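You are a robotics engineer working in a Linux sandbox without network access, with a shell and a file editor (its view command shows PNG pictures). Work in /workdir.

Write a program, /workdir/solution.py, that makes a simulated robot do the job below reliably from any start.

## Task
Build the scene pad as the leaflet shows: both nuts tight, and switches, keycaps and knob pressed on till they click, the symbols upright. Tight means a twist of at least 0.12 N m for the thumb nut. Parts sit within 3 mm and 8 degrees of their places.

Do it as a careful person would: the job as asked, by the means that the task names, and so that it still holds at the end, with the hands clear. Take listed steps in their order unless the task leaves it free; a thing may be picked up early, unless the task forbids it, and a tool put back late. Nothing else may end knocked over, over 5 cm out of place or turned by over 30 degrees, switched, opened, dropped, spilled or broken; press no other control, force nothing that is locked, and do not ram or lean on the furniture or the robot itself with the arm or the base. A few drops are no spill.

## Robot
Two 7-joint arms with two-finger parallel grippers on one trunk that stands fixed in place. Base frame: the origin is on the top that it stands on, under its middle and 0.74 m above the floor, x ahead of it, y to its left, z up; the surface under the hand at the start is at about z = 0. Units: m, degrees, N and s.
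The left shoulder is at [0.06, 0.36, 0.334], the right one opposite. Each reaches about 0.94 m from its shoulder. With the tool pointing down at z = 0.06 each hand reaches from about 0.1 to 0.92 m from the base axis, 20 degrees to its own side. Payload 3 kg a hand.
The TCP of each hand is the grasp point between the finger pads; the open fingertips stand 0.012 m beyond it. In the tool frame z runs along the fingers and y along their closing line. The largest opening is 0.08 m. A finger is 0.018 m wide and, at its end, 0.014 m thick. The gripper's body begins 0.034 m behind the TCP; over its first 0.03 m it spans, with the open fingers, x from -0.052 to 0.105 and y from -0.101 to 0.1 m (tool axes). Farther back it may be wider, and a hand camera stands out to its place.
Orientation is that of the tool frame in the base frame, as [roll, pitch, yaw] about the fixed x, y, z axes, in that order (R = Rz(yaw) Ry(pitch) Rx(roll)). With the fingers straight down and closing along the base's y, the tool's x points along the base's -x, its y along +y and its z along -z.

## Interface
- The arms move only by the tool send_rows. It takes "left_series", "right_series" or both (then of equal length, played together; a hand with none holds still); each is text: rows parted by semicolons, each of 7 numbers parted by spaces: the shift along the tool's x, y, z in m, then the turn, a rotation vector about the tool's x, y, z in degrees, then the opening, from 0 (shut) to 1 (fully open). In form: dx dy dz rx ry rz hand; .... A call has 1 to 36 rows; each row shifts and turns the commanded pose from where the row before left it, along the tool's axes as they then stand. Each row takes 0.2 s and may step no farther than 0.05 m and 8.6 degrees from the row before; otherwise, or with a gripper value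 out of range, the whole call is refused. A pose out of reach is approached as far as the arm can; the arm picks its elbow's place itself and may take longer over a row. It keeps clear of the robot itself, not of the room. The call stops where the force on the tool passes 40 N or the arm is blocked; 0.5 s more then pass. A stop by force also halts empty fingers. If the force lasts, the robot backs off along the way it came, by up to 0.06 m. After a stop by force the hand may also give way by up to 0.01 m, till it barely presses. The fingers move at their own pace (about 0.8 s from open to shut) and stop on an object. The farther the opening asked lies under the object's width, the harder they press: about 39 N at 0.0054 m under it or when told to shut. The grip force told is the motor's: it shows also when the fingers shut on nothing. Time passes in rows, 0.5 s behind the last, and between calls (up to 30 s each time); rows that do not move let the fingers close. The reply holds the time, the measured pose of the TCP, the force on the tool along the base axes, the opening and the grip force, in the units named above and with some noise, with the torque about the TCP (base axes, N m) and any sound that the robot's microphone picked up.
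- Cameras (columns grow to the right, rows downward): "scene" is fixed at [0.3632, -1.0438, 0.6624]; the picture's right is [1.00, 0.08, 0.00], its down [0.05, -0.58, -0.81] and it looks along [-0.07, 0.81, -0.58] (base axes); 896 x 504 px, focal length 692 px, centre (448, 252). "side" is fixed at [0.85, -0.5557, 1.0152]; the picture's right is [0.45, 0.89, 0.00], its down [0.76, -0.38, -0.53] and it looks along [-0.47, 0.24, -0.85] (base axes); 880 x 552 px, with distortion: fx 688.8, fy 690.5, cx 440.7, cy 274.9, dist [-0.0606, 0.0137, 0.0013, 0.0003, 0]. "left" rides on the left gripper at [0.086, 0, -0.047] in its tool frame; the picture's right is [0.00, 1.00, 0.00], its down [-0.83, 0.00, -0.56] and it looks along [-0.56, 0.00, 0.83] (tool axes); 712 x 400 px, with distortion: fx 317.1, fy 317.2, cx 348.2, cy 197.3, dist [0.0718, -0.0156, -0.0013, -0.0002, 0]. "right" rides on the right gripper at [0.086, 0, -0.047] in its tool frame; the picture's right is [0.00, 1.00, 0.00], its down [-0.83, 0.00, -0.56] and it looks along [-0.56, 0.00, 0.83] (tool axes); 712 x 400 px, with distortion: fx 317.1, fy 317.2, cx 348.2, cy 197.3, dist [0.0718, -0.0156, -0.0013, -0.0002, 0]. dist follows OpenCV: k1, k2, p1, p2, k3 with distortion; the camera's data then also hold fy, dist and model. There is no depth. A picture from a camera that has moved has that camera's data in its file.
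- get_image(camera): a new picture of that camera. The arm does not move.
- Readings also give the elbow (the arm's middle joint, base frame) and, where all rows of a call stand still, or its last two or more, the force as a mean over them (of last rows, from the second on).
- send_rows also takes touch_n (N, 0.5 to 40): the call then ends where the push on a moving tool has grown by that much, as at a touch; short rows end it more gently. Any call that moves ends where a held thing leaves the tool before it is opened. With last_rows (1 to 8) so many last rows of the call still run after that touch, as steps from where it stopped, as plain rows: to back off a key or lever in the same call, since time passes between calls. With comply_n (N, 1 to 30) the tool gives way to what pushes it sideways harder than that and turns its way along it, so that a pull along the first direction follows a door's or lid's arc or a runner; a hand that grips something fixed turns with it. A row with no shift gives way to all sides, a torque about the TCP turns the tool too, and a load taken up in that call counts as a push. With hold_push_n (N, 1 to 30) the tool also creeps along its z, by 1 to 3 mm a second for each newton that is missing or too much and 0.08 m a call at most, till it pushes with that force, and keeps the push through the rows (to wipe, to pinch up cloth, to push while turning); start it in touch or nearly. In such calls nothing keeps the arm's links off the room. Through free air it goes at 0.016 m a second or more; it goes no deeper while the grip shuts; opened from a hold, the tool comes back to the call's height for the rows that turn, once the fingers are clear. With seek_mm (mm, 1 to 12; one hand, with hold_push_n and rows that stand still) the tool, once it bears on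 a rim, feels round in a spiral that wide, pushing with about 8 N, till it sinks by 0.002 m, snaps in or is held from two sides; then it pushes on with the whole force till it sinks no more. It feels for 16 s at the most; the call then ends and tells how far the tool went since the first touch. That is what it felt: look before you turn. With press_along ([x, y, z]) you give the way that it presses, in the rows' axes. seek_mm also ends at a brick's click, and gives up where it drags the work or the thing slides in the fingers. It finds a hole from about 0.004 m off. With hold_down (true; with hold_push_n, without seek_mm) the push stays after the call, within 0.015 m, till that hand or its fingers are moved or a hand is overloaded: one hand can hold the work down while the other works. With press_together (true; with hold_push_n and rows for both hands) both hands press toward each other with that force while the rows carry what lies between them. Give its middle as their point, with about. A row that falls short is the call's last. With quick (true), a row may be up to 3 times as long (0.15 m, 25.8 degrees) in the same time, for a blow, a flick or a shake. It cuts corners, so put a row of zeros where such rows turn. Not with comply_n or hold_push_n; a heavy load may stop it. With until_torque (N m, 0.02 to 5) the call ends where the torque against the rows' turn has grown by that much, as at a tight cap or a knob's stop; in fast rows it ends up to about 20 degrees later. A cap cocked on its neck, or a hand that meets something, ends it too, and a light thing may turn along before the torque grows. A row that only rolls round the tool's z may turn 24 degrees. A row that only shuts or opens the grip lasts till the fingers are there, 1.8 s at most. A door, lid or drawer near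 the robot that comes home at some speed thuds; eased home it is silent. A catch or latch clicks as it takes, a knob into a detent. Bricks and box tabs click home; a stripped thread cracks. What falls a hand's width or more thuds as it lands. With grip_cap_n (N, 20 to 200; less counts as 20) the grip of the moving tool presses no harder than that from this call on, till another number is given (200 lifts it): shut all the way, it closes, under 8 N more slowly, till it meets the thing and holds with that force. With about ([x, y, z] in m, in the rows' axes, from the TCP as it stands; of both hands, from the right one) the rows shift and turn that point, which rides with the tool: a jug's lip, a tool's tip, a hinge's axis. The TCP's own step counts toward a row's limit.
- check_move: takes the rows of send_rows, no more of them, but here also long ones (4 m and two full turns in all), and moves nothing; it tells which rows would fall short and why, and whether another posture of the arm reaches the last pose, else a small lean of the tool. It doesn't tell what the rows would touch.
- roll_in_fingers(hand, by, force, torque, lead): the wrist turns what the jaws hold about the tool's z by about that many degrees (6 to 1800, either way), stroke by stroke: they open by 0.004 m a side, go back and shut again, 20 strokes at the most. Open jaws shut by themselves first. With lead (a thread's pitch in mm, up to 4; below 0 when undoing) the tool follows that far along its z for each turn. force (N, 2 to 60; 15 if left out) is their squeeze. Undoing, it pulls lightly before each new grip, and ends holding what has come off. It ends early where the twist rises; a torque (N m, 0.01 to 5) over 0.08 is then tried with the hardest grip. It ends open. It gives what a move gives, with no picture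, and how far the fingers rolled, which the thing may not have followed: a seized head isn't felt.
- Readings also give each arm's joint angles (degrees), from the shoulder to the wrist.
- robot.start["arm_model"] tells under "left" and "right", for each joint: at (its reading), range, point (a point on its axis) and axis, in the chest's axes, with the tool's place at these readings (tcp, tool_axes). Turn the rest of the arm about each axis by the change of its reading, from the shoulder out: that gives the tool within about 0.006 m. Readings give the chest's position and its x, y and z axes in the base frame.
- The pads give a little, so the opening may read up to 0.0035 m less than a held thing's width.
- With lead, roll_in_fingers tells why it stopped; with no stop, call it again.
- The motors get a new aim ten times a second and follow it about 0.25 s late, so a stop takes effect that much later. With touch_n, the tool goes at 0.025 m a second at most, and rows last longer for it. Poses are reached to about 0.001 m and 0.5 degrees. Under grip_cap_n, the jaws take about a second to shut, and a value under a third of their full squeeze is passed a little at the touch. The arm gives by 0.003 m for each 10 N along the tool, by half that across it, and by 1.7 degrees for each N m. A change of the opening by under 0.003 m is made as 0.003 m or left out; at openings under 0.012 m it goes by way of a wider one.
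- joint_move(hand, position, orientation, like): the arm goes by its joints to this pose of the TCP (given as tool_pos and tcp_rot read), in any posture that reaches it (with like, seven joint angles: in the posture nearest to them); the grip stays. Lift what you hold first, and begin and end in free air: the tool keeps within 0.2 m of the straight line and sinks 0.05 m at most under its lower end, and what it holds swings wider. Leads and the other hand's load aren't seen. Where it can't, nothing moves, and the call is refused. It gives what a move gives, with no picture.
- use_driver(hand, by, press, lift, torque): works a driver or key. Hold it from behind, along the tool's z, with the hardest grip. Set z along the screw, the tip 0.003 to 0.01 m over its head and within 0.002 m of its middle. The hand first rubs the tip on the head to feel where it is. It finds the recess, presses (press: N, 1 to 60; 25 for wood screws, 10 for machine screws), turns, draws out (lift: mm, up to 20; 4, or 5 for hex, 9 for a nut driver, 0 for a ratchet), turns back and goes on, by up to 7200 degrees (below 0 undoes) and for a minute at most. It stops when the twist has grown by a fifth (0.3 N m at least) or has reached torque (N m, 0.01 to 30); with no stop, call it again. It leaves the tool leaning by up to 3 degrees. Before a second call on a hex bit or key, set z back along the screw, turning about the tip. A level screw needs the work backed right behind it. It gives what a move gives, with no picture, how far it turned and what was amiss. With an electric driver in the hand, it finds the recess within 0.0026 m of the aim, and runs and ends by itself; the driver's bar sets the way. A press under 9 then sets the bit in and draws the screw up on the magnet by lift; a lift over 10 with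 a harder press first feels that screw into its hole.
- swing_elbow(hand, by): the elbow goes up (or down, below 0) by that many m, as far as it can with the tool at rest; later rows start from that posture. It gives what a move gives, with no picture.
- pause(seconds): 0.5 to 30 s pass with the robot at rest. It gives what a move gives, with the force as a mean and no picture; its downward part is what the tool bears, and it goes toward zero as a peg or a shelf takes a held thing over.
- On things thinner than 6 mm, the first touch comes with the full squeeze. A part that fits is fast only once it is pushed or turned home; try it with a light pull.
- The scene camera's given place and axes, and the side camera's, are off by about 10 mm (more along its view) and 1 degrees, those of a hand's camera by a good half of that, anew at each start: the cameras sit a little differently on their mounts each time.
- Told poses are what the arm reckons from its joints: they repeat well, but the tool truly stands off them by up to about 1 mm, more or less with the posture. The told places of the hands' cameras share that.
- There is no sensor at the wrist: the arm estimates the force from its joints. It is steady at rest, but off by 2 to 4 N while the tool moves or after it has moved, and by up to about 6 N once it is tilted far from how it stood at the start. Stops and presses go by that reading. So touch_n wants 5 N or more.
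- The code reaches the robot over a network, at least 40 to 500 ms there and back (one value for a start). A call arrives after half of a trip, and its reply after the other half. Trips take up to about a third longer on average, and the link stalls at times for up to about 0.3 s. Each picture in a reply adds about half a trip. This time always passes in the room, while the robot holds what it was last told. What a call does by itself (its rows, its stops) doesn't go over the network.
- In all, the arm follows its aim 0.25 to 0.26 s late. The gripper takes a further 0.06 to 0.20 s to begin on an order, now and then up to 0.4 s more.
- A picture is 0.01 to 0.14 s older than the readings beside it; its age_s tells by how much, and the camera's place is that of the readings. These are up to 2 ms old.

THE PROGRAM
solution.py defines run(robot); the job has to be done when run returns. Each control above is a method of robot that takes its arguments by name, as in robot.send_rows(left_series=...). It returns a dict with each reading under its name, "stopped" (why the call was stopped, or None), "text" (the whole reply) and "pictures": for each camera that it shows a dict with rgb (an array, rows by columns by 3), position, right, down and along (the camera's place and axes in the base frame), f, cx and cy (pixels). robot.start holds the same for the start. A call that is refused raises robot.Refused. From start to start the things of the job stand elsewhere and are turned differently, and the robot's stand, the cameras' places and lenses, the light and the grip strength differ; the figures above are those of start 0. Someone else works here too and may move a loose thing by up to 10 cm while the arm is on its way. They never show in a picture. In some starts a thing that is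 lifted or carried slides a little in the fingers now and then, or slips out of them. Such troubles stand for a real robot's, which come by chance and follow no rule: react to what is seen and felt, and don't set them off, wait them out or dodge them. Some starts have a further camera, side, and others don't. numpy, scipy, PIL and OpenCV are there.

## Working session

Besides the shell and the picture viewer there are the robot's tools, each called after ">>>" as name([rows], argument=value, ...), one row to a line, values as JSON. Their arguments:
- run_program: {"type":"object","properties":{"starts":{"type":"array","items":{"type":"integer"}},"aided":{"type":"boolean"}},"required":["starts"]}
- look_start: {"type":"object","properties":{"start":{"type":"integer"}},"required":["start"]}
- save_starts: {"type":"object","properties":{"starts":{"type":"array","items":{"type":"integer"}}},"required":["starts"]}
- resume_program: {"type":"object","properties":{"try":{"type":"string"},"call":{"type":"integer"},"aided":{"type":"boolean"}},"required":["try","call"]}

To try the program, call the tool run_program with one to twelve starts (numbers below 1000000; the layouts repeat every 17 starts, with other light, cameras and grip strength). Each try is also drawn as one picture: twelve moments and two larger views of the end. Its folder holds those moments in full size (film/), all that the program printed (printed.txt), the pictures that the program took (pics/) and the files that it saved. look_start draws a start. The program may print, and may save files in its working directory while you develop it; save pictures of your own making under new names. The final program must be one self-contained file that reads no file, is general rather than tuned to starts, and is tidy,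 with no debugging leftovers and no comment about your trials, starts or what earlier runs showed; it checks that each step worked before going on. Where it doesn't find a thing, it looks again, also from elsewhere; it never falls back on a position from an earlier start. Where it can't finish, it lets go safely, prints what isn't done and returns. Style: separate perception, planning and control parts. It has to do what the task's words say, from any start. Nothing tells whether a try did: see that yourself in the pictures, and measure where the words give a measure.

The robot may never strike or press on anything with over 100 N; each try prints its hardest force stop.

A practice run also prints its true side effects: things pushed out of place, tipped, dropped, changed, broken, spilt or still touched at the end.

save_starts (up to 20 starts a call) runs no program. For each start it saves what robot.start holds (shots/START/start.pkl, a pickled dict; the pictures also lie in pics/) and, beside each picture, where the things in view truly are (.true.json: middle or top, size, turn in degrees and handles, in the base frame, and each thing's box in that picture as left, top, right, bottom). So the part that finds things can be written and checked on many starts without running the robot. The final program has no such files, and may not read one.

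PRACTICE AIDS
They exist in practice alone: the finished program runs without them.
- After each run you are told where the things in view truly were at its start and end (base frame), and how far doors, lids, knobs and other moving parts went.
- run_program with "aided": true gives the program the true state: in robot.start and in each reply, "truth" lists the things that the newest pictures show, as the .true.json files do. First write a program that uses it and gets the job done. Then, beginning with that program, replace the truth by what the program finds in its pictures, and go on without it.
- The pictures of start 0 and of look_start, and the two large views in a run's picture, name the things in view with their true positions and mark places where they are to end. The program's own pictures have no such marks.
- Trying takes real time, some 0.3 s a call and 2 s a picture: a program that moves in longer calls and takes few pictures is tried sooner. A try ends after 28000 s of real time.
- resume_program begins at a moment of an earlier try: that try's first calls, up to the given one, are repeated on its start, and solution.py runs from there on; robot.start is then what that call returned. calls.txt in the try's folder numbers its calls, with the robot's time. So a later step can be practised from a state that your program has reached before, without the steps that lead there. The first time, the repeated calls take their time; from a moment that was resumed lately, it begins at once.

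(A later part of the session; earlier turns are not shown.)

```bash
cd /workdir; cat src/g_hand.py; cat src/a_head.py
```

```text
# ======================================================================================================
# Control
# ======================================================================================================

class Setback(Exception):
    """Something didn't work this time; the job looks again and goes on from what it sees."""


class NoWay(Setback):
    """An arm can't get to where it is wanted."""


class Lost(Setback):
    """A part is nowhere to be seen."""


class Dropped(Setback):
    """A part slipped out of the fingers."""

    def __init__(self, kind, place):
        super().__init__(f"the {kind.name} slipped out of the fingers")
        self.kind, self.place = kind, place


class Link:
    """The calls to the robot, its newest readings, and whether a click was heard since a part was last taken."""

    def __init__(self, robot):
        self.robot, self.readings, self.clicked = robot, robot.start, False

    def call(self, name, **arguments):
        try:
            reply = getattr(self.robot, name)(**arguments)
        except self.robot.Refused as refusal:
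            raise NoWay(f"the robot refused an order ({refusal})") from refusal
        if "time_s" in reply:
            self.readings = reply
        self.clicked |= any(sound in str(reply.get("heard", "")) for sound in ("snap", "click"))
        return reply


STILL = np.zeros(6)
STIFFNESS = np.array([6500, 6500, 3300])                    # N a metre, of the arm with the tool pointing down


def steps_between(start, end, stride):
    gap = untwist(inv(start) @ end)
    count = max(1, int(np.ceil(max(norm(gap[:3]) / stride, norm(gap[3:]) / 8) - 1e-6)))
    poses = [blend(start, end, k / count) for k in range(count + 1)]
    return [untwist(inv(a) @ b) for a, b in zip(poses, poses[1:])]


class Arm:
    """One arm with its gripper and camera. Its poses are those that follow from the camera's told place."""

    def __init__(self, link, side):
        self.link, self.side = link, side
        self.chain = Chain(side, link.readings["arm_model"][side]["range"])
        self.mount = MOUNT                                  # of the camera, as it is told
        self.camera_fix = self.reading_fix = np.eye(4)
        self.aim, self.opening = self.pose, FULL_OPENING
        self.kind = self.held = None                        # what the fingers hold, and its pose in the tool frame
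        self.held_gap, self.held_well = 0.0, True
        self.barred = np.zeros((0, 7))                      # postures to which no way was found
        self.idle_force = np.zeros(3)
        self.table_z = 0.0                                  # as the fingertips last felt it

    def read(self, name):
        return np.array(self.link.readings[f"{self.side}_{name}"], float)

    @property
    def q(self):
        return self.read("joint angles")

    @property
    def gap(self):
        return float(self.read("finger_gap"))

    @property
    def told_pose(self):
        return frame(self.read("tool_pos"), Rotation.from_euler("xyz", self.read("tcp_rot"), degrees=True).as_matrix())

    @property
    def pose(self):
        return self.reading_fix @ self.told_pose

    @property
    def load(self):
        return NO_LOAD if self.kind is None else load_of(self.kind, self.held)

    def look(self):
        view = View(self.link.call("get_image", camera=self.side)["pictures"][self.side], self.camera_fix)
        view.tool = view.told @ inv(self.mount)
        self.reading_fix = view.tool @ inv(self.told_pose)
        for finger in finger_corners(self.gap):
            view.hide(apply(view.tool, finger))
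        return view

    def rows(self, steps):
        rows = (" ".join(f"{value:.6f}" for value in (*step, self.opening / FULL_OPENING)) for step in steps)
        return {f"{self.side}_series": "; ".join(rows)}

    def can_reach(self, *poses):
        """Asks the robot whether the tool would get to these poses, one after the other."""
        steps = [untwist(inv(a) @ b) for a, b in zip((self.aim, *poses), poses)]
        return "fall short" not in self.link.robot.check_move(**self.rows(steps))["text"]

    def play(self, steps, **options):
        """Runs the steps as rows. Tells whether they ran to their end; if not, the aim is where the tool got."""
        for first in range(0, len(steps), 36):
            batch = steps[first:first + 36]
            reply = self.link.call("send_rows", **self.rows(batch), **options)
            ran = not reply["stopped"] and "out of reach" not in reply["text"]
            self.aim = reduce(np.matmul, map(twist, batch), self.aim) if ran else self.pose
            self.check_hold()
            if not ran:
                return False
        return True

    def check_hold(self):
        """Notices when the fingers close further on what they hold, and raises if they shut on nothing."""
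        if self.kind and self.gap < self.held_gap - 1.5 * MM:
            self.link.call("pause", seconds=0.6)
            self.held_gap = self.gap
            if self.gap < 1.5 * MM:
                kind, self.kind = self.kind, None
                raise Dropped(kind, place_of(self.pose))

    def move(self, target, stride=0.04):
        if not self.play(steps_between(self.aim, target, stride) + [STILL]):
            if norm(place_of(self.pose) - place_of(target)) > 6 * MM:
                raise NoWay(f"the {self.side} hand was stopped on its way")

    def rise(self, height, stride=0.04):
        self.move(raised(self.aim, height), stride)

    def steer(self, target, tolerance=0.25 * MM, lever=0.03):
        """Comes down on the target again and again, till the joints' friction leaves the fingertips on it."""
        for attempt in range(12):
            miss = untwist(inv(self.pose) @ target)
            astray = norm((tips_of(target) - tips_of(self.pose))[:2]) + lever * np.radians(abs(miss[5]))
            if astray < tolerance * (1 + 0.15 * attempt) and abs(miss[2]) < 1.5 * MM and norm(miss[3:5]) < 0.9:
                return
            aim = self.aim @ twist(miss * (0.7 if attempt else 1.0))
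            above = raised(aim, 4 * MM)
            if not self.play(steps_between(self.aim, above, 0.02) + [STILL] + steps_between(above, aim, 2 * MM) + [STILL]):
                raise NoWay(f"the {self.side} hand was stopped while lining up")

    def touch(self, height, lift=raised):
        """Sinks slowly till the TCP is at that height or something bears it, and tells whether something does.

        The force is only an estimate, so a touch counts when the next try gets no farther.
        """
        start, self.idle_force = self.aim, self.read("force")
        for _ in range(8):
            before = self.pose[2, 3]
            ran = self.play(steps_between(self.aim, lift(self.aim, min(0.0, height - before)), 1.2 * MM) + [STILL], touch_n=5)
            if ran and self.pose[2, 3] < height + 1.5 * MM:
                return False
            if ran and self.pose[2, 3] > self.aim[2, 3] + 3.5 * MM:    # the robot keeps off itself there
                self.aim = self.pose
                break
            borne = lift(start, self.pose[2, 3] - start[2, 3])
            if ran:
                self.move(borne)
            self.aim = borne
            if before - self.pose[2, 3] < 0.5 * MM:
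                break
        return True

    def press(self, force, depth):
        """After a touch, pushes down till it clicks or the force or the depth is reached, and lets up again.

        The hand gives way to the side as it goes, since the arm's spring would otherwise push aslant.
        """
        start, top = self.aim, self.pose[2, 3]
        for _ in range(30):
            excess = self.read("force") - self.idle_force - (0, 0, force)
            if excess[2] > -1.5 or top - self.pose[2, 3] > depth or self.link.clicked:
                break
            step = np.clip(excess / STIFFNESS, np.array([-0.7, -0.7, -1.3]) * MM, np.array([0.7, 0.7, -0.5]) * MM)
            if not self.play(steps_between(self.aim, frame(step) @ self.aim, 2 * MM) + [STILL] * 2):
                break
        self.move(raised(start, self.pose[2, 3] - start[2, 3]), 4 * MM)

    def wipe(self, step, force):
        """After a touch, makes the step while the fingers keep pushing with that force."""
        self.play([STILL] * 4 + steps_between(np.eye(4), step, 3 * MM) + [STILL], hold_push_n=force)
        self.aim = self.pose

    def grip(self, opening):
        self.opening = opening
        self.play([STILL], grip_cap_n=40)

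    def screw(self, degrees, pitch, torque):
        """Turns what is between the fingers, stroke by stroke. Tells how far, and why it stopped early if it did."""
        reply = self.link.call("roll_in_fingers", hand=self.side, by=degrees, lead=pitch / MM, torque=torque, force=40)
        self.aim, self.opening = self.pose, self.gap
        return float(reply["fingers rolled"]), reply["stopped"] or ""

    def swing(self, q):
        """Goes by the joints to a posture, in shorter legs if need be; tells whether the robot took the orders."""
        target, start = self.chain.tool(q), self.q
        angles = Rotation.from_matrix(target[:3, :3]).as_euler("xyz", degrees=True)
        try:
            reply = self.link.call("joint_move", hand=self.side, position=place_of(target).tolist(),
                                   orientation=angles.tolist(), like=np.asarray(q, float).tolist())
        except NoWay:
            return np.abs(q - start).max() > 40 and self.swing((start + q) / 2) and self.swing(q)
        if reply["stopped"]:
            self.aim = self.pose
            self.check_hold()
            raise Setback(f"the {self.side} arm was stopped on its way")
        self.aim = self.reading_fix @ target
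        self.check_hold()
        return True

    def travel(self, room, goal, dice):
        """Goes to a posture along a free route; a part is carried low and gently where that can be done."""
        way = room.straight_way(self, goal, self.load) if self.kind else None
        if way and self.play([untwist(inv(a) @ b) for a, b in zip(way, way[1:])] + [STILL]):
            there, off = self.aim, np.abs(goal - self.q).max()
            if 25 < off < 70 and not self.swing(goal):      # only the elbow is off, so the arm may as well stay
                self.move(there, 0.02)
            if off < 70:
                return
        for _ in range(3):
            start = self.q
            if np.abs(goal - start).max() < 1:
                return
            for route in itertools.islice(room.routes(self, goal, self.load, dice), 8):
                way = [start] + route
                if all(self.swing(q) for a, b in zip(way, way[1:]) for q in legs(self.chain, a, b)):
                    return
                if np.abs(self.q - start).max() > 1:
                    break
        self.barred = np.r_[self.barred, [goal]]
        raise NoWay(f"the {self.side} arm found no way")
"""Builds the scene pad with two arms, guided by the hand cameras.

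The file has five parts: the product and rigid motions, perception, planning, control, and the job.
Lengths are in m and angles in degrees; poses are 4x4 matrices in the base frame unless named otherwise.
"""
import copy
import itertools
from collections import namedtuple
from contextlib import suppress
from functools import cached_property, partial, reduce

import cv2
import numpy as np
from numpy.linalg import inv, norm
from scipy.ndimage import gaussian_filter, gaussian_filter1d, uniform_filter1d
from scipy.spatial import ConvexHull
from scipy.spatial.distance import cdist
from scipy.spatial.transform import Rotation

MM = 1e-3
SIDES = ("left", "right")

# ======================================================================================================
# The product. Pad frame: origin on the table under the base's middle, x to the right and y to the back
# as the leaflet's view from above shows it (the orange stripe is at the front).
# ======================================================================================================

DECK_Z = 14 * MM
BOARD_THICK = 1.6 * MM
PLATE_THICK = 5 * MM
PLATE_Z = DECK_Z + BOARD_THICK + PLATE_THICK
SHEET = (160 * MM, 58 * MM)                                 # length and width of both board and plate
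STUDS = [(-70 * MM, 12 * MM), (70 * MM, 12 * MM)]
STUD_TOP = 34 * MM
SHAFT = (38 * MM, 0.0)
SHAFT_TOP = 37 * MM
KEYS = {
    "record": (-42 * MM, 17.5 * MM), "play": (-18 * MM, 17.5 * MM), "pause": (6 * MM, 17.5 * MM),
    "stop": (-42 * MM, -17.5 * MM), "plus": (-18 * MM, -17.5 * MM), "minus": (6 * MM, -17.5 * MM),
}
SWITCH_Z = PLATE_Z - 5 * MM                                 # underside of a switch that is home
LEAFLET_WIDTH, LEAFLET_HEIGHT, LEAFLET_LEAN, LEAFLET_DEPTH = 0.42, 0.265, 0.13, 0.193


# ======================================================================================================
# Rigid motions
# ======================================================================================================

def frame(position=(0.0, 0.0, 0.0), rotation=np.eye(3)):
    pose = np.eye(4)
    pose[:3, :3], pose[:3, 3] = rotation, position
    return pose


def shift(x=0.0, y=0.0, z=0.0):
    return frame((x, y, z))


def turn(axis, degrees):
    """Rotation about "x", "y" or "z"; an array of angles gives an array of poses."""
    angle = np.radians(degrees)
    i, j = {"x": (1, 2), "y": (2, 0), "z": (0, 1)}[axis]
    pose = np.tile(np.eye(4), np.shape(angle) + (1, 1))
    pose[..., i, i] = pose[..., j, j] = np.cos(angle)
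    pose[..., j, i], pose[..., i, j] = np.sin(angle), -np.sin(angle)
    return pose


def level(x, y, z=0.0, yaw=0.0):
    return shift(x, y, z) @ turn("z", yaw)


def twist(step):
    """The pose of a shift and a rotation vector, as six numbers."""
    return frame(step[:3], cv2.Rodrigues(np.radians(np.asarray(step[3:6], float)))[0])


def untwist(pose):
    return np.r_[pose[:3, 3], Rotation.from_matrix(pose[:3, :3]).as_rotvec(degrees=True)]


def blend(a, b, share):
    return a @ twist(share * untwist(inv(a) @ b))


def apply(pose, points):
    return np.asarray(points) @ pose[:3, :3].T + pose[:3, 3]


def place_of(pose):
    return pose[:3, 3]


def yaw_of(pose):
    return np.degrees(np.arctan2(pose[1, 0], pose[0, 0]))


def tilt_of(pose):
    return np.degrees(np.arccos(min(1.0, abs(pose[2, 2]))))


def apart(a, b):
    """Level distance between two poses."""
    return norm(a[:2, 3] - b[:2, 3])


def raised(pose, height):
    return shift(z=height) @ pose


def backed(tool, height):
    """The pose that is that much higher, back along the fingers."""
    return tool @ shift(z=height / min(tool[2, 2], -0.5))


def wrap(degrees, period=360):
    return (degrees + period / 2) % period - period / 2


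def unit(vectors):
    return vectors / (norm(vectors, axis=-1, keepdims=True) + 1e-12)


DOWN = turn("y", 180)                                       # fingers down, the camera looking along +x
FINGERTIP = 12.4 * MM                                       # how far the fingers reach beyond the TCP
FULL_OPENING = 0.08
```

```bash
cd /workdir; cat src/c_shapes.py src/c_spot.py
```

```text
# ------------------------------------------------------------------------------------------------------
# The things' edges as an eye sees them, in frames with the origin under each thing's middle
# ------------------------------------------------------------------------------------------------------

def base_edges(eye):
    return join(outline(rectangle(175.3, 75.7, z=7.4), DARK, 4, eye, 4),
                outline(rectangle(155.7, 43.9, z=14), LIGHT, 4, eye, 1),
                outline(rectangle(160.1, 4.3, y=-34.4, z=8.7), ORANGE, 4))


def covered_base_edges(eye):
    return join(outline(rectangle(175.3, 75.7, z=7.4), DARK, 4, eye, 4),
                outline(rectangle(160.1, 4.3, y=-34.4, z=8.7), ORANGE, 4))


def leaflet_corners(pose):
    half, depth = LEAFLET_WIDTH / 2, LEAFLET_DEPTH
    return apply(pose, [(x, y, z) for x in (-half, half) for y, z in ((0, 0), (depth, 0), (LEAFLET_LEAN, LEAFLET_HEIGHT))])


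def leaflet_edges(eye):
    face = leaflet_corners(np.eye(4))[[0, 3, 5, 2]]
    return strokes(face, np.roll(face, -1, 0), face.mean(0), PAPER, 8)


def sheet_edges(thickness, hue, eye):
    edges = silhouette(np.r_[rectangle(160, 58), rectangle(160, 58, z=thickness)], hue, 4, eye)
    return pick(edges, (np.abs(edges.at[:, :2]) < np.array(SHEET) / 2 - 4 * MM).any(1))


def board_edges(eye):
    holes = [outline(circle(6, x / MM, y / MM, 1.6, 10)[::-1], GREEN, 3, eye) for x, y in STUDS]
    encoder = silhouette(np.r_[square(12, 38, 0, 1.6), square(12, 38, 0, 8)], -GREEN, 3, eye)
    return join(sheet_edges(1.6, GREEN, eye), encoder, *holes)


def plate_edges(eye):
    holes = [outline(square(14.1, x / MM, y / MM, 5)[::-1], ORANGE, 3, eye, 1.5) for x, y in KEYS.values()]
    holes += [outline(circle(5.5, x / MM, y / MM, 5, 10)[::-1], ORANGE, 3, eye) for x, y in STUDS]
    return join(sheet_edges(5, ORANGE, eye), outline(square(15.2, 38, 0, 5)[::-1], ORANGE, 3, eye, 1.5), *holes)


NUT_BODY = np.r_[circle(17.35, z=2.2), circle(17.35, z=11)]
CAP_BODY = np.r_[square(17.8), square(15.3, z=9.4)]
KNOB_BODY = np.r_[circle(19.8, count=72), circle(19.8, z=15.2, count=72)]
NUT_BODIES = [(NUT_BODY, YELLOW), (np.r_[circle(13), circle(13, z=2.2)], YELLOW), (np.r_[circle(5.6, z=-0.1), circle(5.6)], DARK)]
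SWITCH_BODIES = [(np.r_[square(11.8), square(13.6, z=1.1), square(14, z=4.9)], DARK),
                 (np.r_[square(15.6, z=5), square(15.6, z=5.8), square(12.7, z=11.4)], SHINY),
                 (np.r_[square(4, z=11.5), square(4, z=15)], RED)]


def nut_edges(eye):
    return join(silhouette(NUT_BODY, YELLOW, 3, eye), outline(circle(5.6, z=11, count=10), DARK, 3))


def nut_marks(eye):
    return join(outline(circle(17.2, z=11), SHINY, 3), outline(circle(5.6, z=11, count=16), DARK, 3))


def near_sides(side, z, hue, eye):
    """The sides of a square that face the eye; the hue is that of their outer neighbour against them."""
    return outline(square(side, z=z)[::-1], hue, 1.5, eye, 1.5)


def stem_edges(eye):
    red = outline(square(6.65, z=11.5), RED, 1.2, inset=0.6)
    return pick(red, red.at[:, :2] @ unit(eye[:2]) > -MM)


def switch_edges(eye):
    return join(stem_edges(eye), outline(square(12.7, z=11.4), LIGHT, 1.5, inset=1), near_sides(15.6, 4.9, DARK, eye),
                near_sides(13.6, 1.1, LIGHT, eye))


def switch_marks(eye):
    return join(stem_edges(eye), near_sides(12.7, 11.5, SHINY, eye), near_sides(15.6, 4.9, DARK, eye))


def seated_switch_edges(eye):
    return join(stem_edges(eye), outline(square(12.7, z=11.4), SHINY, 1.5, inset=1), near_sides(15.6, 5, ORANGE, eye))


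PLUS = np.array([(x * c - y * s, x * s + y * c, 10) for c, s in ((1, 0), (0, 1), (-1, 0), (0, -1))
                 for x, y in ((4.85, -1.4), (4.85, 1.4), (1.4, 1.4))]) * MM
# For each cap: the hue of its body against grey, the hue of its symbol against its body, and the symbol.
CAP_LOOKS = {
    "record": (RED, (0, 0.5, 0.5), [circle(8.6, z=10, count=16)]),
    "play": (GREEN, LIGHT, [np.array([(-3.3, -4.75, 10), (4.9, 0, 10), (-3.3, 4.75, 10)]) * MM]),
    "pause": (YELLOW, -YELLOW / 2, [rectangle(2.5, 8.6, x, z=10) for x in (-2.3, 2.3)]),
    "stop": (DARK, LIGHT, [square(7.5, z=10)]),
    "plus": (BLUE, LIGHT, [PLUS]),
    "minus": (-GREEN / 2 + BLUE * 0.8, LIGHT, [rectangle(9.6, 2.75, z=10)]),
}


def symbol_edges(name, eye):
    _, ink, symbol = CAP_LOOKS[name]
    return join(*(outline(corners, ink, 1.3, inset=0.5) for corners in symbol))


def cap_edges(name, eye):
    return join(silhouette(CAP_BODY, CAP_LOOKS[name][0], 1.5, eye), symbol_edges(name, eye))


def knob_edges(eye):
    side = silhouette(KNOB_BODY, SHINY, 0.85, eye)
    return join(outline(circle(18.3, z=16, count=66), SHINY, 0.85), pick(side, side.at[:, 2] < 15 * MM))


# A kind of part: its edges, those of them that show against any background, the support that a true sighting
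# has at least, its width between the fingers, its box, the number of turns about its axis that leave it the
# same, the places of the fingertips on it, and the height at which the fingers have to cover it.
Kind = namedtuple("Kind", "name edges marks sure width size turns grips waist", defaults=[0.0])


def small_kind(name, edges, marks, sure, width, height, turns, tips, waist):
    grips = [level(0, 0, tips * MM, yaw) for yaw in range(0, 360, 30 if turns == 12 else 90)]
    return Kind(name, edges, marks, sure, width * MM, np.array([width, width, height]) * MM, turns, grips, waist * MM)


BOARD = Kind("board", board_edges, board_edges, 0.42, 12 * MM, np.array([*SHEET, BOARD_THICK]), 1,
             [level(*SHAFT, 2.8 * MM, yaw) for yaw in (90, -90)])
PLATE = Kind("plate", plate_edges, plate_edges, 0.42, SHEET[1], np.array([*SHEET, PLATE_THICK]), 1,
             [level(0, 0, 0.5 * MM, yaw) @ shift(-22 * MM) for yaw in (0, 180)])
NUT = small_kind("nut", nut_edges, nut_marks, 0.52, 17.4, 11, 12, 4.5, 7)
SWITCH = small_kind("switch", switch_edges, switch_marks, 0.58, 15.6, 15, 4, 3, 5.4)
KNOB = small_kind("knob", knob_edges, knob_edges, 0.48, 20, 16, 12, 4, 9)
CAPS = {name: small_kind(name, partial(cap_edges, name), partial(symbol_edges, name), 0.55, 18, 10, turns, 0.7, 1.5)
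        for name, turns in zip(KEYS, (4, 1, 2, 4, 4, 2))}
SMALL_KINDS = {kind.name: kind for kind in (NUT, SWITCH, KNOB, *CAPS.values())}
SHEET_COLOURS = {"board": "green", "plate": "orange"}


def lump_of(kind):
    """Stands for a small part that may lie in any way, so that it has no edges to be known by."""
    return small_kind(kind.name, None, None, 0, 26, 16, 12, 0.7, 5)


def fallen(kind, edges, turns, sure=0.6):
    """Stands for a small part that has tipped over toward -x."""
    return small_kind(kind.name, edges, None, sure, kind.width / MM, kind.width / MM, turns, 0.7, 7)


def tipped(kind, bodies, tilts):
    """The fallen kinds for a part made of these bodies, which can rest at these angles."""
    kinds = []
    for tilt in tilts:
        lie = turn("y", -tilt) @ shift(z=-kind.size[2] / 2)
        lie[2, 3] -= min(apply(lie, corners)[:, 2].min() for corners, _ in bodies)
        edges = partial(silhouettes, [(apply(lie, corners), hue) for corners, hue in bodies])
        kinds.append(fallen(kind, edges, max(kind.turns, 4) if tilt == 180 else 1))
    return kinds


KNOB_ON_SIDE = fallen(KNOB, knob_edges, 1, 0.42)
FALLEN = {"switch": tipped(SWITCH, SWITCH_BODIES, (104, 144, 180)), "nut": tipped(NUT, NUT_BODIES, (90, 180)),
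          "knob": [KNOB_ON_SIDE, fallen(KNOB, knob_edges, 12, 0.4)],
          **{name: tipped(CAPS[name], [(CAP_BODY, CAP_LOOKS[name][0])], (99, 180)) for name in KEYS}}


# A place in the pad: the part's edges and pose there, how high over it the part can first touch, and under
# which height it has found its way in.
Seat = namedtuple("Seat", "label kind edges pose entry entered")
SEATS = (
    [Seat("board", BOARD, board_edges, shift(z=DECK_Z), 20 * MM, 12 * MM),
     Seat("plate", PLATE, plate_edges, shift(z=PLATE_Z - PLATE_THICK), 18.4 * MM, 11 * MM)]
    + [Seat(f"{side} nut", NUT, None, shift(*stud, PLATE_Z), 13.4 * MM, 7.5 * MM)
       for side, stud in zip(SIDES, STUDS)]
    + [Seat(f"{name} switch", SWITCH, seated_switch_edges, shift(*key, SWITCH_Z), 6 * MM, 3.6 * MM)
       for name, key in KEYS.items()]
    + [Seat(f"{name} cap", CAPS[name], partial(symbol_edges, name), shift(*key, 27.1 * MM), 4 * MM, 2.9 * MM)
       for name, key in KEYS.items()]
    + [Seat("knob", KNOB, knob_edges, shift(*SHAFT, 27 * MM), 10 * MM, 8 * MM)])


def unhidden(edges, eye, corners):
    """Those of the edges that no upright box with these corners hides from the eye."""
    ends = (np.array([corners.min(0), corners.max(0)])[:, None] - edges.at) / (eye - edges.at + 1e-9)
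    return pick(edges, np.maximum(ends.min(0).max(1), 0) >= ends.max(0).min(1))


def built_edges(seats, eye):
    """The plate and the small parts on it, in the pad's frame."""
    shaft = box_corners(shift(*SHAFT), (6 * MM, 6 * MM, SHAFT_TOP))
    sets = []
    for seat in (seat for seat in seats[1:] if seat.kind is not NUT):
        edges = moved(seat.pose, seat.edges(eye - place_of(seat.pose)))
        if seat.kind is PLATE:                              # the base's stripe blurs the plate's front edge
            edges = unhidden(pick(edges, edges.at[:, 1] > MM - SHEET[1] / 2), eye, shaft)
        for other in seats[2:]:
            if other is not seat:
                edges = unhidden(edges, eye, box_corners(other.pose, other.kind.size, 0.3 * MM))
        sets.append(edges)
    return join(*sets)


def box_corners(pose, size, margin=0.0):
    length, width, height = np.asarray(size) / MM + margin / MM * np.array([2, 2, 1])
    return apply(pose, np.r_[rectangle(length, width), rectangle(length, width, z=height)])


# ------------------------------------------------------------------------------------------------------
# Finding things without knowing where they are
# ------------------------------------------------------------------------------------------------------

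def ramp(values, low, high):
    return np.clip((values - low) / (high - low), 0, 1).astype(np.float32)


def colour_maps(view):
    light, red, yellow = np.moveaxis(view.tints, -1, 0)
    brightest = cv2.dilate(light, np.ones((9, 9)))
    busy = cv2.blur(brightest - cv2.erode(light, np.ones((9, 9))), (15, 15))
    return {"orange": ramp(red, 0.2, 0.45) * ramp(yellow, 0.3, 0.6),
            "green": ramp(-red, 0.1, 0.3),
            "dark": ramp(-light, 0.25, 0.55) * ramp(np.abs(red), 0.35, 0.2),
            "print": ramp(cv2.blur(brightest, (15, 15)), 0.02, 0.15) * ramp(busy, 0.2, 0.45)}


def patch(length, width, x=0.0, y=0.0, z=0.0, rim=None):
    """Points that fill a level rectangle, or only its rim; in mm."""
    points = np.stack(np.meshgrid(np.linspace(-0.5, 0.5, 41) * length, np.linspace(-0.5, 0.5, 21) * width, 0), -1)
    points = points.reshape(-1, 3)
    if rim:
        points = points[(np.abs(points[:, :2]) >= np.array([length, width]) / 2 - rim).any(1)]
    return (points + [x, y, z]) * MM


def sheet_stencil(colour, height):
    return [(colour, 1, patch(152, 52, z=height)), (colour, -1, patch(184, 80, z=height, rim=5))]


# Stencils: the colour to look for, whether it speaks for or against the thing, and where.
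BASE_STENCIL = [("dark", 1, patch(170, 70, y=1, z=8, rim=6)), ("orange", 0.4, patch(150, 1, y=-34.4, z=8)),
                ("dark", -1, patch(198, 98, z=8, rim=4)), ("orange", -2, patch(150, 50, y=5, z=12))]
LEAFLET_STENCIL = (
    [("print", 0.25, patch(400, 20, y=share * LEAFLET_LEAN / MM, z=share * LEAFLET_HEIGHT / MM))
     for share in (0.1, 0.35, 0.6, 0.85)]
    + [("print", -0.4, patch(400, 20, y=-40))]
    + [("print", -0.2, patch(20, 20, x, 0.35 * LEAFLET_LEAN / MM, 0.35 * LEAFLET_HEIGHT / MM)) for x in (-245, 245)])


def ground(middle, half, cell):
    """A square grid of points on the table."""
    steps = np.arange(-half, half, cell)
    return np.stack(np.meshgrid(steps + middle[0], steps + middle[1], 0), -1)[:, :, 0]


def best_match(views, stencil, middle, half, cell, yaws):
    """The level pose within the square at which the stencil suits the views best, and its score (about 1)."""
    grid, maps = ground(middle, half, cell), [colour_maps(view) for view in views]
    layers = []
    for colour, _, points in stencil:
        spots = grid + [0, 0, points[0, 2]]
        seen = sum(view.plan(np.ones(view.hidden.shape, np.float32), spots) for view in views)
        layers.append(sum(view.plan(own[colour], spots) for view, own in zip(views, maps)) / np.maximum(seen, 1))
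    reach = int(max(norm(points[:, :2], axis=1).max() for _, _, points in stencil) / cell) + 1
    winner, best_score = None, -np.inf
    for yaw in yaws:
        score = 0
        for layer, (_, weight, points) in zip(layers, stencil):
            kernel = np.zeros((2 * reach + 1,) * 2, np.float32)
            columns, rows = np.round(apply(turn("z", yaw), points)[:, :2] / cell).astype(int).T + reach
            np.add.at(kernel, (rows, columns), weight / len(points))
            score = score + cv2.filter2D(layer, -1, kernel, borderType=cv2.BORDER_CONSTANT)
        if score.max() > best_score:
            winner, best_score = level(*grid[np.unravel_index(score.argmax(), score.shape)], yaw), score.max()
    return winner, best_score


def stripe_redness(views, base):
    stripe = apply(base, patch(150, 5, y=-34.4, z=8.7))[None]
    return max(view.plan(view.tints[..., 1], stripe).mean() for view in views)


def fit_leaflet(views, guess):
    return sweep(leaflet_edges, views, guess, 0.045, range(-14, 15), 2.5 * MM)[0]


def find_leaflet_and_base(views):
    """Their poses from views of the whole table; None for one that isn't seen."""
    leaflet, score = best_match(views, LEAFLET_STENCIL, (0.3, 0), 0.7, 0.012, range(0, 360, 5))
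    if score < 0.6:
        return None, None
    leaflet = fit_leaflet(views, leaflet)
    views, sightings = [view.without(leaflet_corners(leaflet)) for view in views], []
    for view in views:
        rough, _ = best_match([view], BASE_STENCIL, (0.25, 0), 0.5, 4 * MM, range(0, 360, 5))
        sightings += [settle(base_edges, [view], rough @ turn("z", yaw), (0.01, 0.01, 0.2 * MM, 0.01, 0.01, 4), (4, 3, 2, 1.5))
                      for yaw in (0, 180)]
    base = max(sightings, key=lambda sighting: sighting.support * sighting.count)
    front = max((base.pose, base.pose @ turn("z", 180)), key=partial(stripe_redness, views))
    return leaflet, front if base.support > 0.5 and stripe_redness(views, front) > 0.15 else None


def camera_fix_and_base(views, guess):
    """The correction of the camera's told pose, and the base's pose, on which all the views agree; or None."""
    fit = adjust(base_edges, views, lambda view, x: inv(view.told @ twist(x[:6])) @ guess @ twist(x[6:]),
                 [6 * MM] * 3 + [0.6] * 3 + [0.01, 0.01, MM, 0.1, 0.1, 3], (30, 25, 20, 15, 10, 8, 5, 3, 2, 2))
    if len(views) >= 4 and fit.support > 0.6:
        return twist(fit.values[:6]), guess @ twist(fit.values[6:])


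Blob = namedtuple("Blob", "place name distance alone")
HUES = {"minus": -56, "plus": -113, "play": 164, "record": 30, "pause": 80}


def name_by_colour(tints):
    """What a small thing seems to be, from the tints of a patch that covers it."""
    light, red, _ = np.sort(tints, 0).T
    _, *colour = tints[np.argsort(-norm(tints[:, 1:], axis=1))[:40]].mean(0)
    hue, depth = np.degrees(np.arctan2(colour[1], colour[0])), norm(colour)
    darkest, lightest = light[:30].mean(), light[-15:].mean()
    if depth > 0.38:
        name = min(HUES, key=lambda name: abs(wrap(HUES[name] - hue)))
        return "nut" if name == "pause" and (hue < 77 or depth < 0.88) else name
    if red[-6:].mean() > 0.17:
        return "switch"
    if darkest < -0.72 and lightest > 0.08:
        return "stop"
    return "knob" if depth < 0.15 and darkest < -0.15 else None


def blobs(view):
    """The small things on the table in this view; one that doesn't stand alone may be a piece of something larger."""
    eye, cell = place_of(view.camera), 2 * MM
    grid = ground(eye, min(1.6 * eye[2], 0.4), cell) + [0, 0, 8 * MM]
    tints = view.plan(cv2.GaussianBlur(view.tints, (0, 0), max(0.5, 0.4 * cell * view.lens[0, 0] / eye[2])), grid)
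    shown = view.plan(np.ones(view.hidden.shape, np.uint8), grid)
    table = cv2.medianBlur(np.clip(128 + 100 * tints, 0, 255).astype(np.uint8), 31) / np.float32(100) - 1.275
    tints = (tints - table) * shown[..., None]
    fine, coarse = (cv2.GaussianBlur(view.tints[..., 0], (0, 0), blur) for blur in (0.7, 2))
    detail = view.plan(cv2.GaussianBlur(np.abs(fine - coarse), (0, 0), 1.5), grid)
    detail = np.maximum(detail - 1.5 * np.median(detail[shown >= shown.max()]), 0)
    energy = cv2.GaussianBlur(norm(tints * np.float32([0.6, 1, 0.7]), axis=2), (0, 0), 1.0)
    lumps = cv2.GaussianBlur(np.minimum(energy + 4 * detail, 0.35), (0, 0), 2.8)
    peaks = (lumps == cv2.dilate(lumps, np.ones((11, 11)))) & (lumps > 0.14) & (norm(table[..., 1:], axis=2) < 0.15)
    peaks &= cv2.erode(shown, np.ones((13, 13)), borderValue=0) > 0
    spokes = np.arange(5, 15)[:, None, None] * circle(2, count=24)[:, :2] / MM
    found = []
    for row, column in zip(*np.nonzero(peaks)):
        alone = view.sample(spokes + [column, row], energy).min(0).max() < 0.75 * min(lumps[row, column], 0.2)
        right, down = np.round(np.clip(3 * (grid[row, column] - eye)[:2] / eye[2], -2, 2)).astype(int)
        name = name_by_colour(tints[max(row + down - 6, 0):row + down + 7, max(column + right - 6, 0):column + right + 7].reshape(-1, 3))
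        if name:
            found.append(Blob(grid[row, column] * [1, 1, 0], name, norm(grid[row, column] - eye), alone))
    return found


def steps_across(shape, view, pose, offsets, width):
    """The colour steps across the shape's visible edges (offsets x edges x 3) as it is shifted, and their hues."""
    middle = apply(pose, (0, 0, 8 * MM))
    slides = (view.project(middle + offsets) - view.project(middle)).reshape(-1, 1, 2)
    edges = shape(place_of(inv(pose) @ view.camera))
    shown, pixels, normals = in_picture(view, moved(inv(view.camera) @ pose, edges))
    if shown.sum() < 8:
        return np.zeros((*offsets.shape[:-1], 1, 3)), SHINY[None]
    steps = np.subtract(*(view.sample(pixels + slides + way * normals, view.smooth) for way in (-width, width)))
    return steps.reshape(*offsets.shape[:-1], -1, 3), edges.hue[shown]


def sweep(shape, views, guess, reach, yaws, cell=MM):
    """Poses within the level reach of the guess at which the shape lies best on edges: one for each yaw, best first."""
    offsets, found = ground((0, 0), reach, cell).reshape(-1, 3), []
    for pose in guess @ turn("z", np.array(yaws)):
        contrasts = np.hstack([contrast(*steps_across(shape, view, pose, offsets, 1.5)) for view in views])
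        scores = np.tanh(contrasts / 25).mean(1)
        found.append((scores.max(), frame(offsets[scores.argmax()]) @ pose))
    return [pose for _, pose in sorted(found, key=lambda item: -item[0])]


def faint_fit(shape, view, guess, reach):
    """The pose, within the level reach of the guess, of a thing that mirrors what is round it.

    Its edges are faint and of any colour, so the steps are averaged along them and count by how far they stand
    out from the steps beside them.
    """
    offsets = ground((0, 0), reach + 2 * MM, 0.4 * MM)
    steps = uniform_filter1d(steps_across(shape, view, guess, offsets, 0.9)[0], 6, axis=2)
    sizes = norm(steps - gaussian_filter(steps, (3, 3, 0, 0)), axis=-1)
    scores = (sizes / (gaussian_filter(sizes, (4, 4, 0)) + 3)).mean(-1)
    scores = (scores - np.median(scores)) * (np.abs(offsets).max(-1) <= reach)
    peak = norm(offsets - offsets.reshape(-1, 3)[scores.argmax()], axis=-1) < 0.6 * MM
    weights = np.maximum(scores[peak] - 0.6 * scores.max(), 1e-9)
    return Sighting(frame(np.average(offsets[peak], 0, weights)) @ guess, scores.max(), sizes.shape[-1])


def ribbed_fit(view, guess):
    """The pose of a knob on its side, from its ribs as they show from above. Which end is its top stays open."""
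    cell = 0.3 * MM
    grid = ground(place_of(guess), 0.048, cell) + (0, 0, 0.016)
    fine, coarse = (cv2.GaussianBlur(view.tints[..., 0], (0, 0), blur) for blur in (0.5, 1.5))
    down, across = np.gradient(view.plan(fine - coarse, grid))
    grain = (across + 1j * down) ** 2
    grain = gaussian_filter(grain / (np.abs(grain) + 0.016 ** 2), 17)
    strength = np.abs(grain)
    axis = np.exp(1j * (np.angle(grain) + np.pi) / 2)
    pixels = np.stack(np.meshgrid(*(np.arange(len(grid)),) * 2), -1)
    beyond = [view.sample(pixels + way * np.dstack([axis.real, axis.imag]) / cell, strength) for way in (-0.021, 0.021)]
    ribs = (strength - np.maximum(*beyond)) * (norm(grid - place_of(guess), axis=2) < 0.032)    # a long edge runs on
    peak = np.unravel_index(ribs.argmax(), ribs.shape)
    weights = np.maximum(strength - 0.5 * strength[peak], 0) * (norm(grid - grid[peak], axis=2) < 0.016) + 1e-9
    middle = np.average(grid.reshape(-1, 3), 0, weights.ravel())
    from_above = unit(place_of(view.camera) - middle)[2] > 0.92
    return Sighting(level(*middle[:2], 0, np.angle(axis[peak], deg=True)), 2 * ribs[peak] * from_above, 0)


def locate_knob(kind, view, guess, reach):
    """The knob's outline says little about how it lies: on its side it shows its ribs, and upside down its dark hole."""
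    ribs = ribbed_fit(view, guess)
    if kind is KNOB_ON_SIDE:
        return ribs
    pose, support, count = faint_fit(kind.edges, view, guess, reach)
    middle, ring = (view.plan(view.tints[..., 0], apply(pose, [circle(diameter, z=16) for diameter in diameters]))
                    for diameters in ((1, 2.5, 4, 5.5), (10, 12.5, 15)))
    suits = ribs.support < KNOB_ON_SIDE.sure and (np.percentile(middle, 15) > np.median(ring) - 0.4) == (kind is KNOB)
    return Sighting(pose, support * suits, count)


def recognise(kind, view, guess, spreads):
    """The pose of a part near the guess, whatever is behind it."""
    return faint_fit(knob_edges, view, guess, 3 * spreads[0]) if kind is KNOB else settle(kind.marks, [view], guess, spreads)


def locate(kind, view, guess, reach=5 * MM, yaws=(-8, 0, 8)):
    """The pose of a part that the view shows within a few millimetres and degrees of the guess."""
    if kind.name in SHEET_COLOURS:
        return settle(kind.edges, [view], guess, (6 * MM, 6 * MM, 5 * MM, 4, 4, 4), (16, 12, 8, 5, 3, 2, 1.5))
    guess = level(*place_of(guess)[:2], 0, yaw_of(guess))
    if kind.name == "knob":
        return locate_knob(kind, view, guess, reach)
    starts = sweep(kind.edges, [view], guess, reach, [0] if kind is NUT else yaws)[:3]
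    pose, support, count = best(settle(kind.edges, [view], start, ON_TABLE, (3, 2, 1.5)) for start in starts)
    if kind.marks:
        support = np.sqrt(support * settle(kind.marks, [view], pose, ON_TABLE, (2, 1.5)).support)
    return Sighting(frame(place_of(pose), guess[:3, :3]) if kind is NUT else pose, support, count)


def discover(kind, view, rough):
    """The pose of a part whose place is roughly known, but not how it is turned."""
    if kind.name not in SHEET_COLOURS:
        halves = np.array_split(np.arange(0, 360 / kind.turns, 10), 1 if kind.marks else 2)
        return best(locate(kind, view, rough, 15 * MM, yaws) for yaws in halves)
    lies = ((0, 0), (0.014, 0), (0.028, 0), (0.014, 22), (0.014, -22))    # it may have fallen on the pad
    starts = [raised(rough, height) @ turn("x", roll) @ turn("z", yaw) for yaw in (0, 180) for height, roll in lies]
    return locate(kind, view, best(locate(kind, view, start) for start in starts).pose)
```

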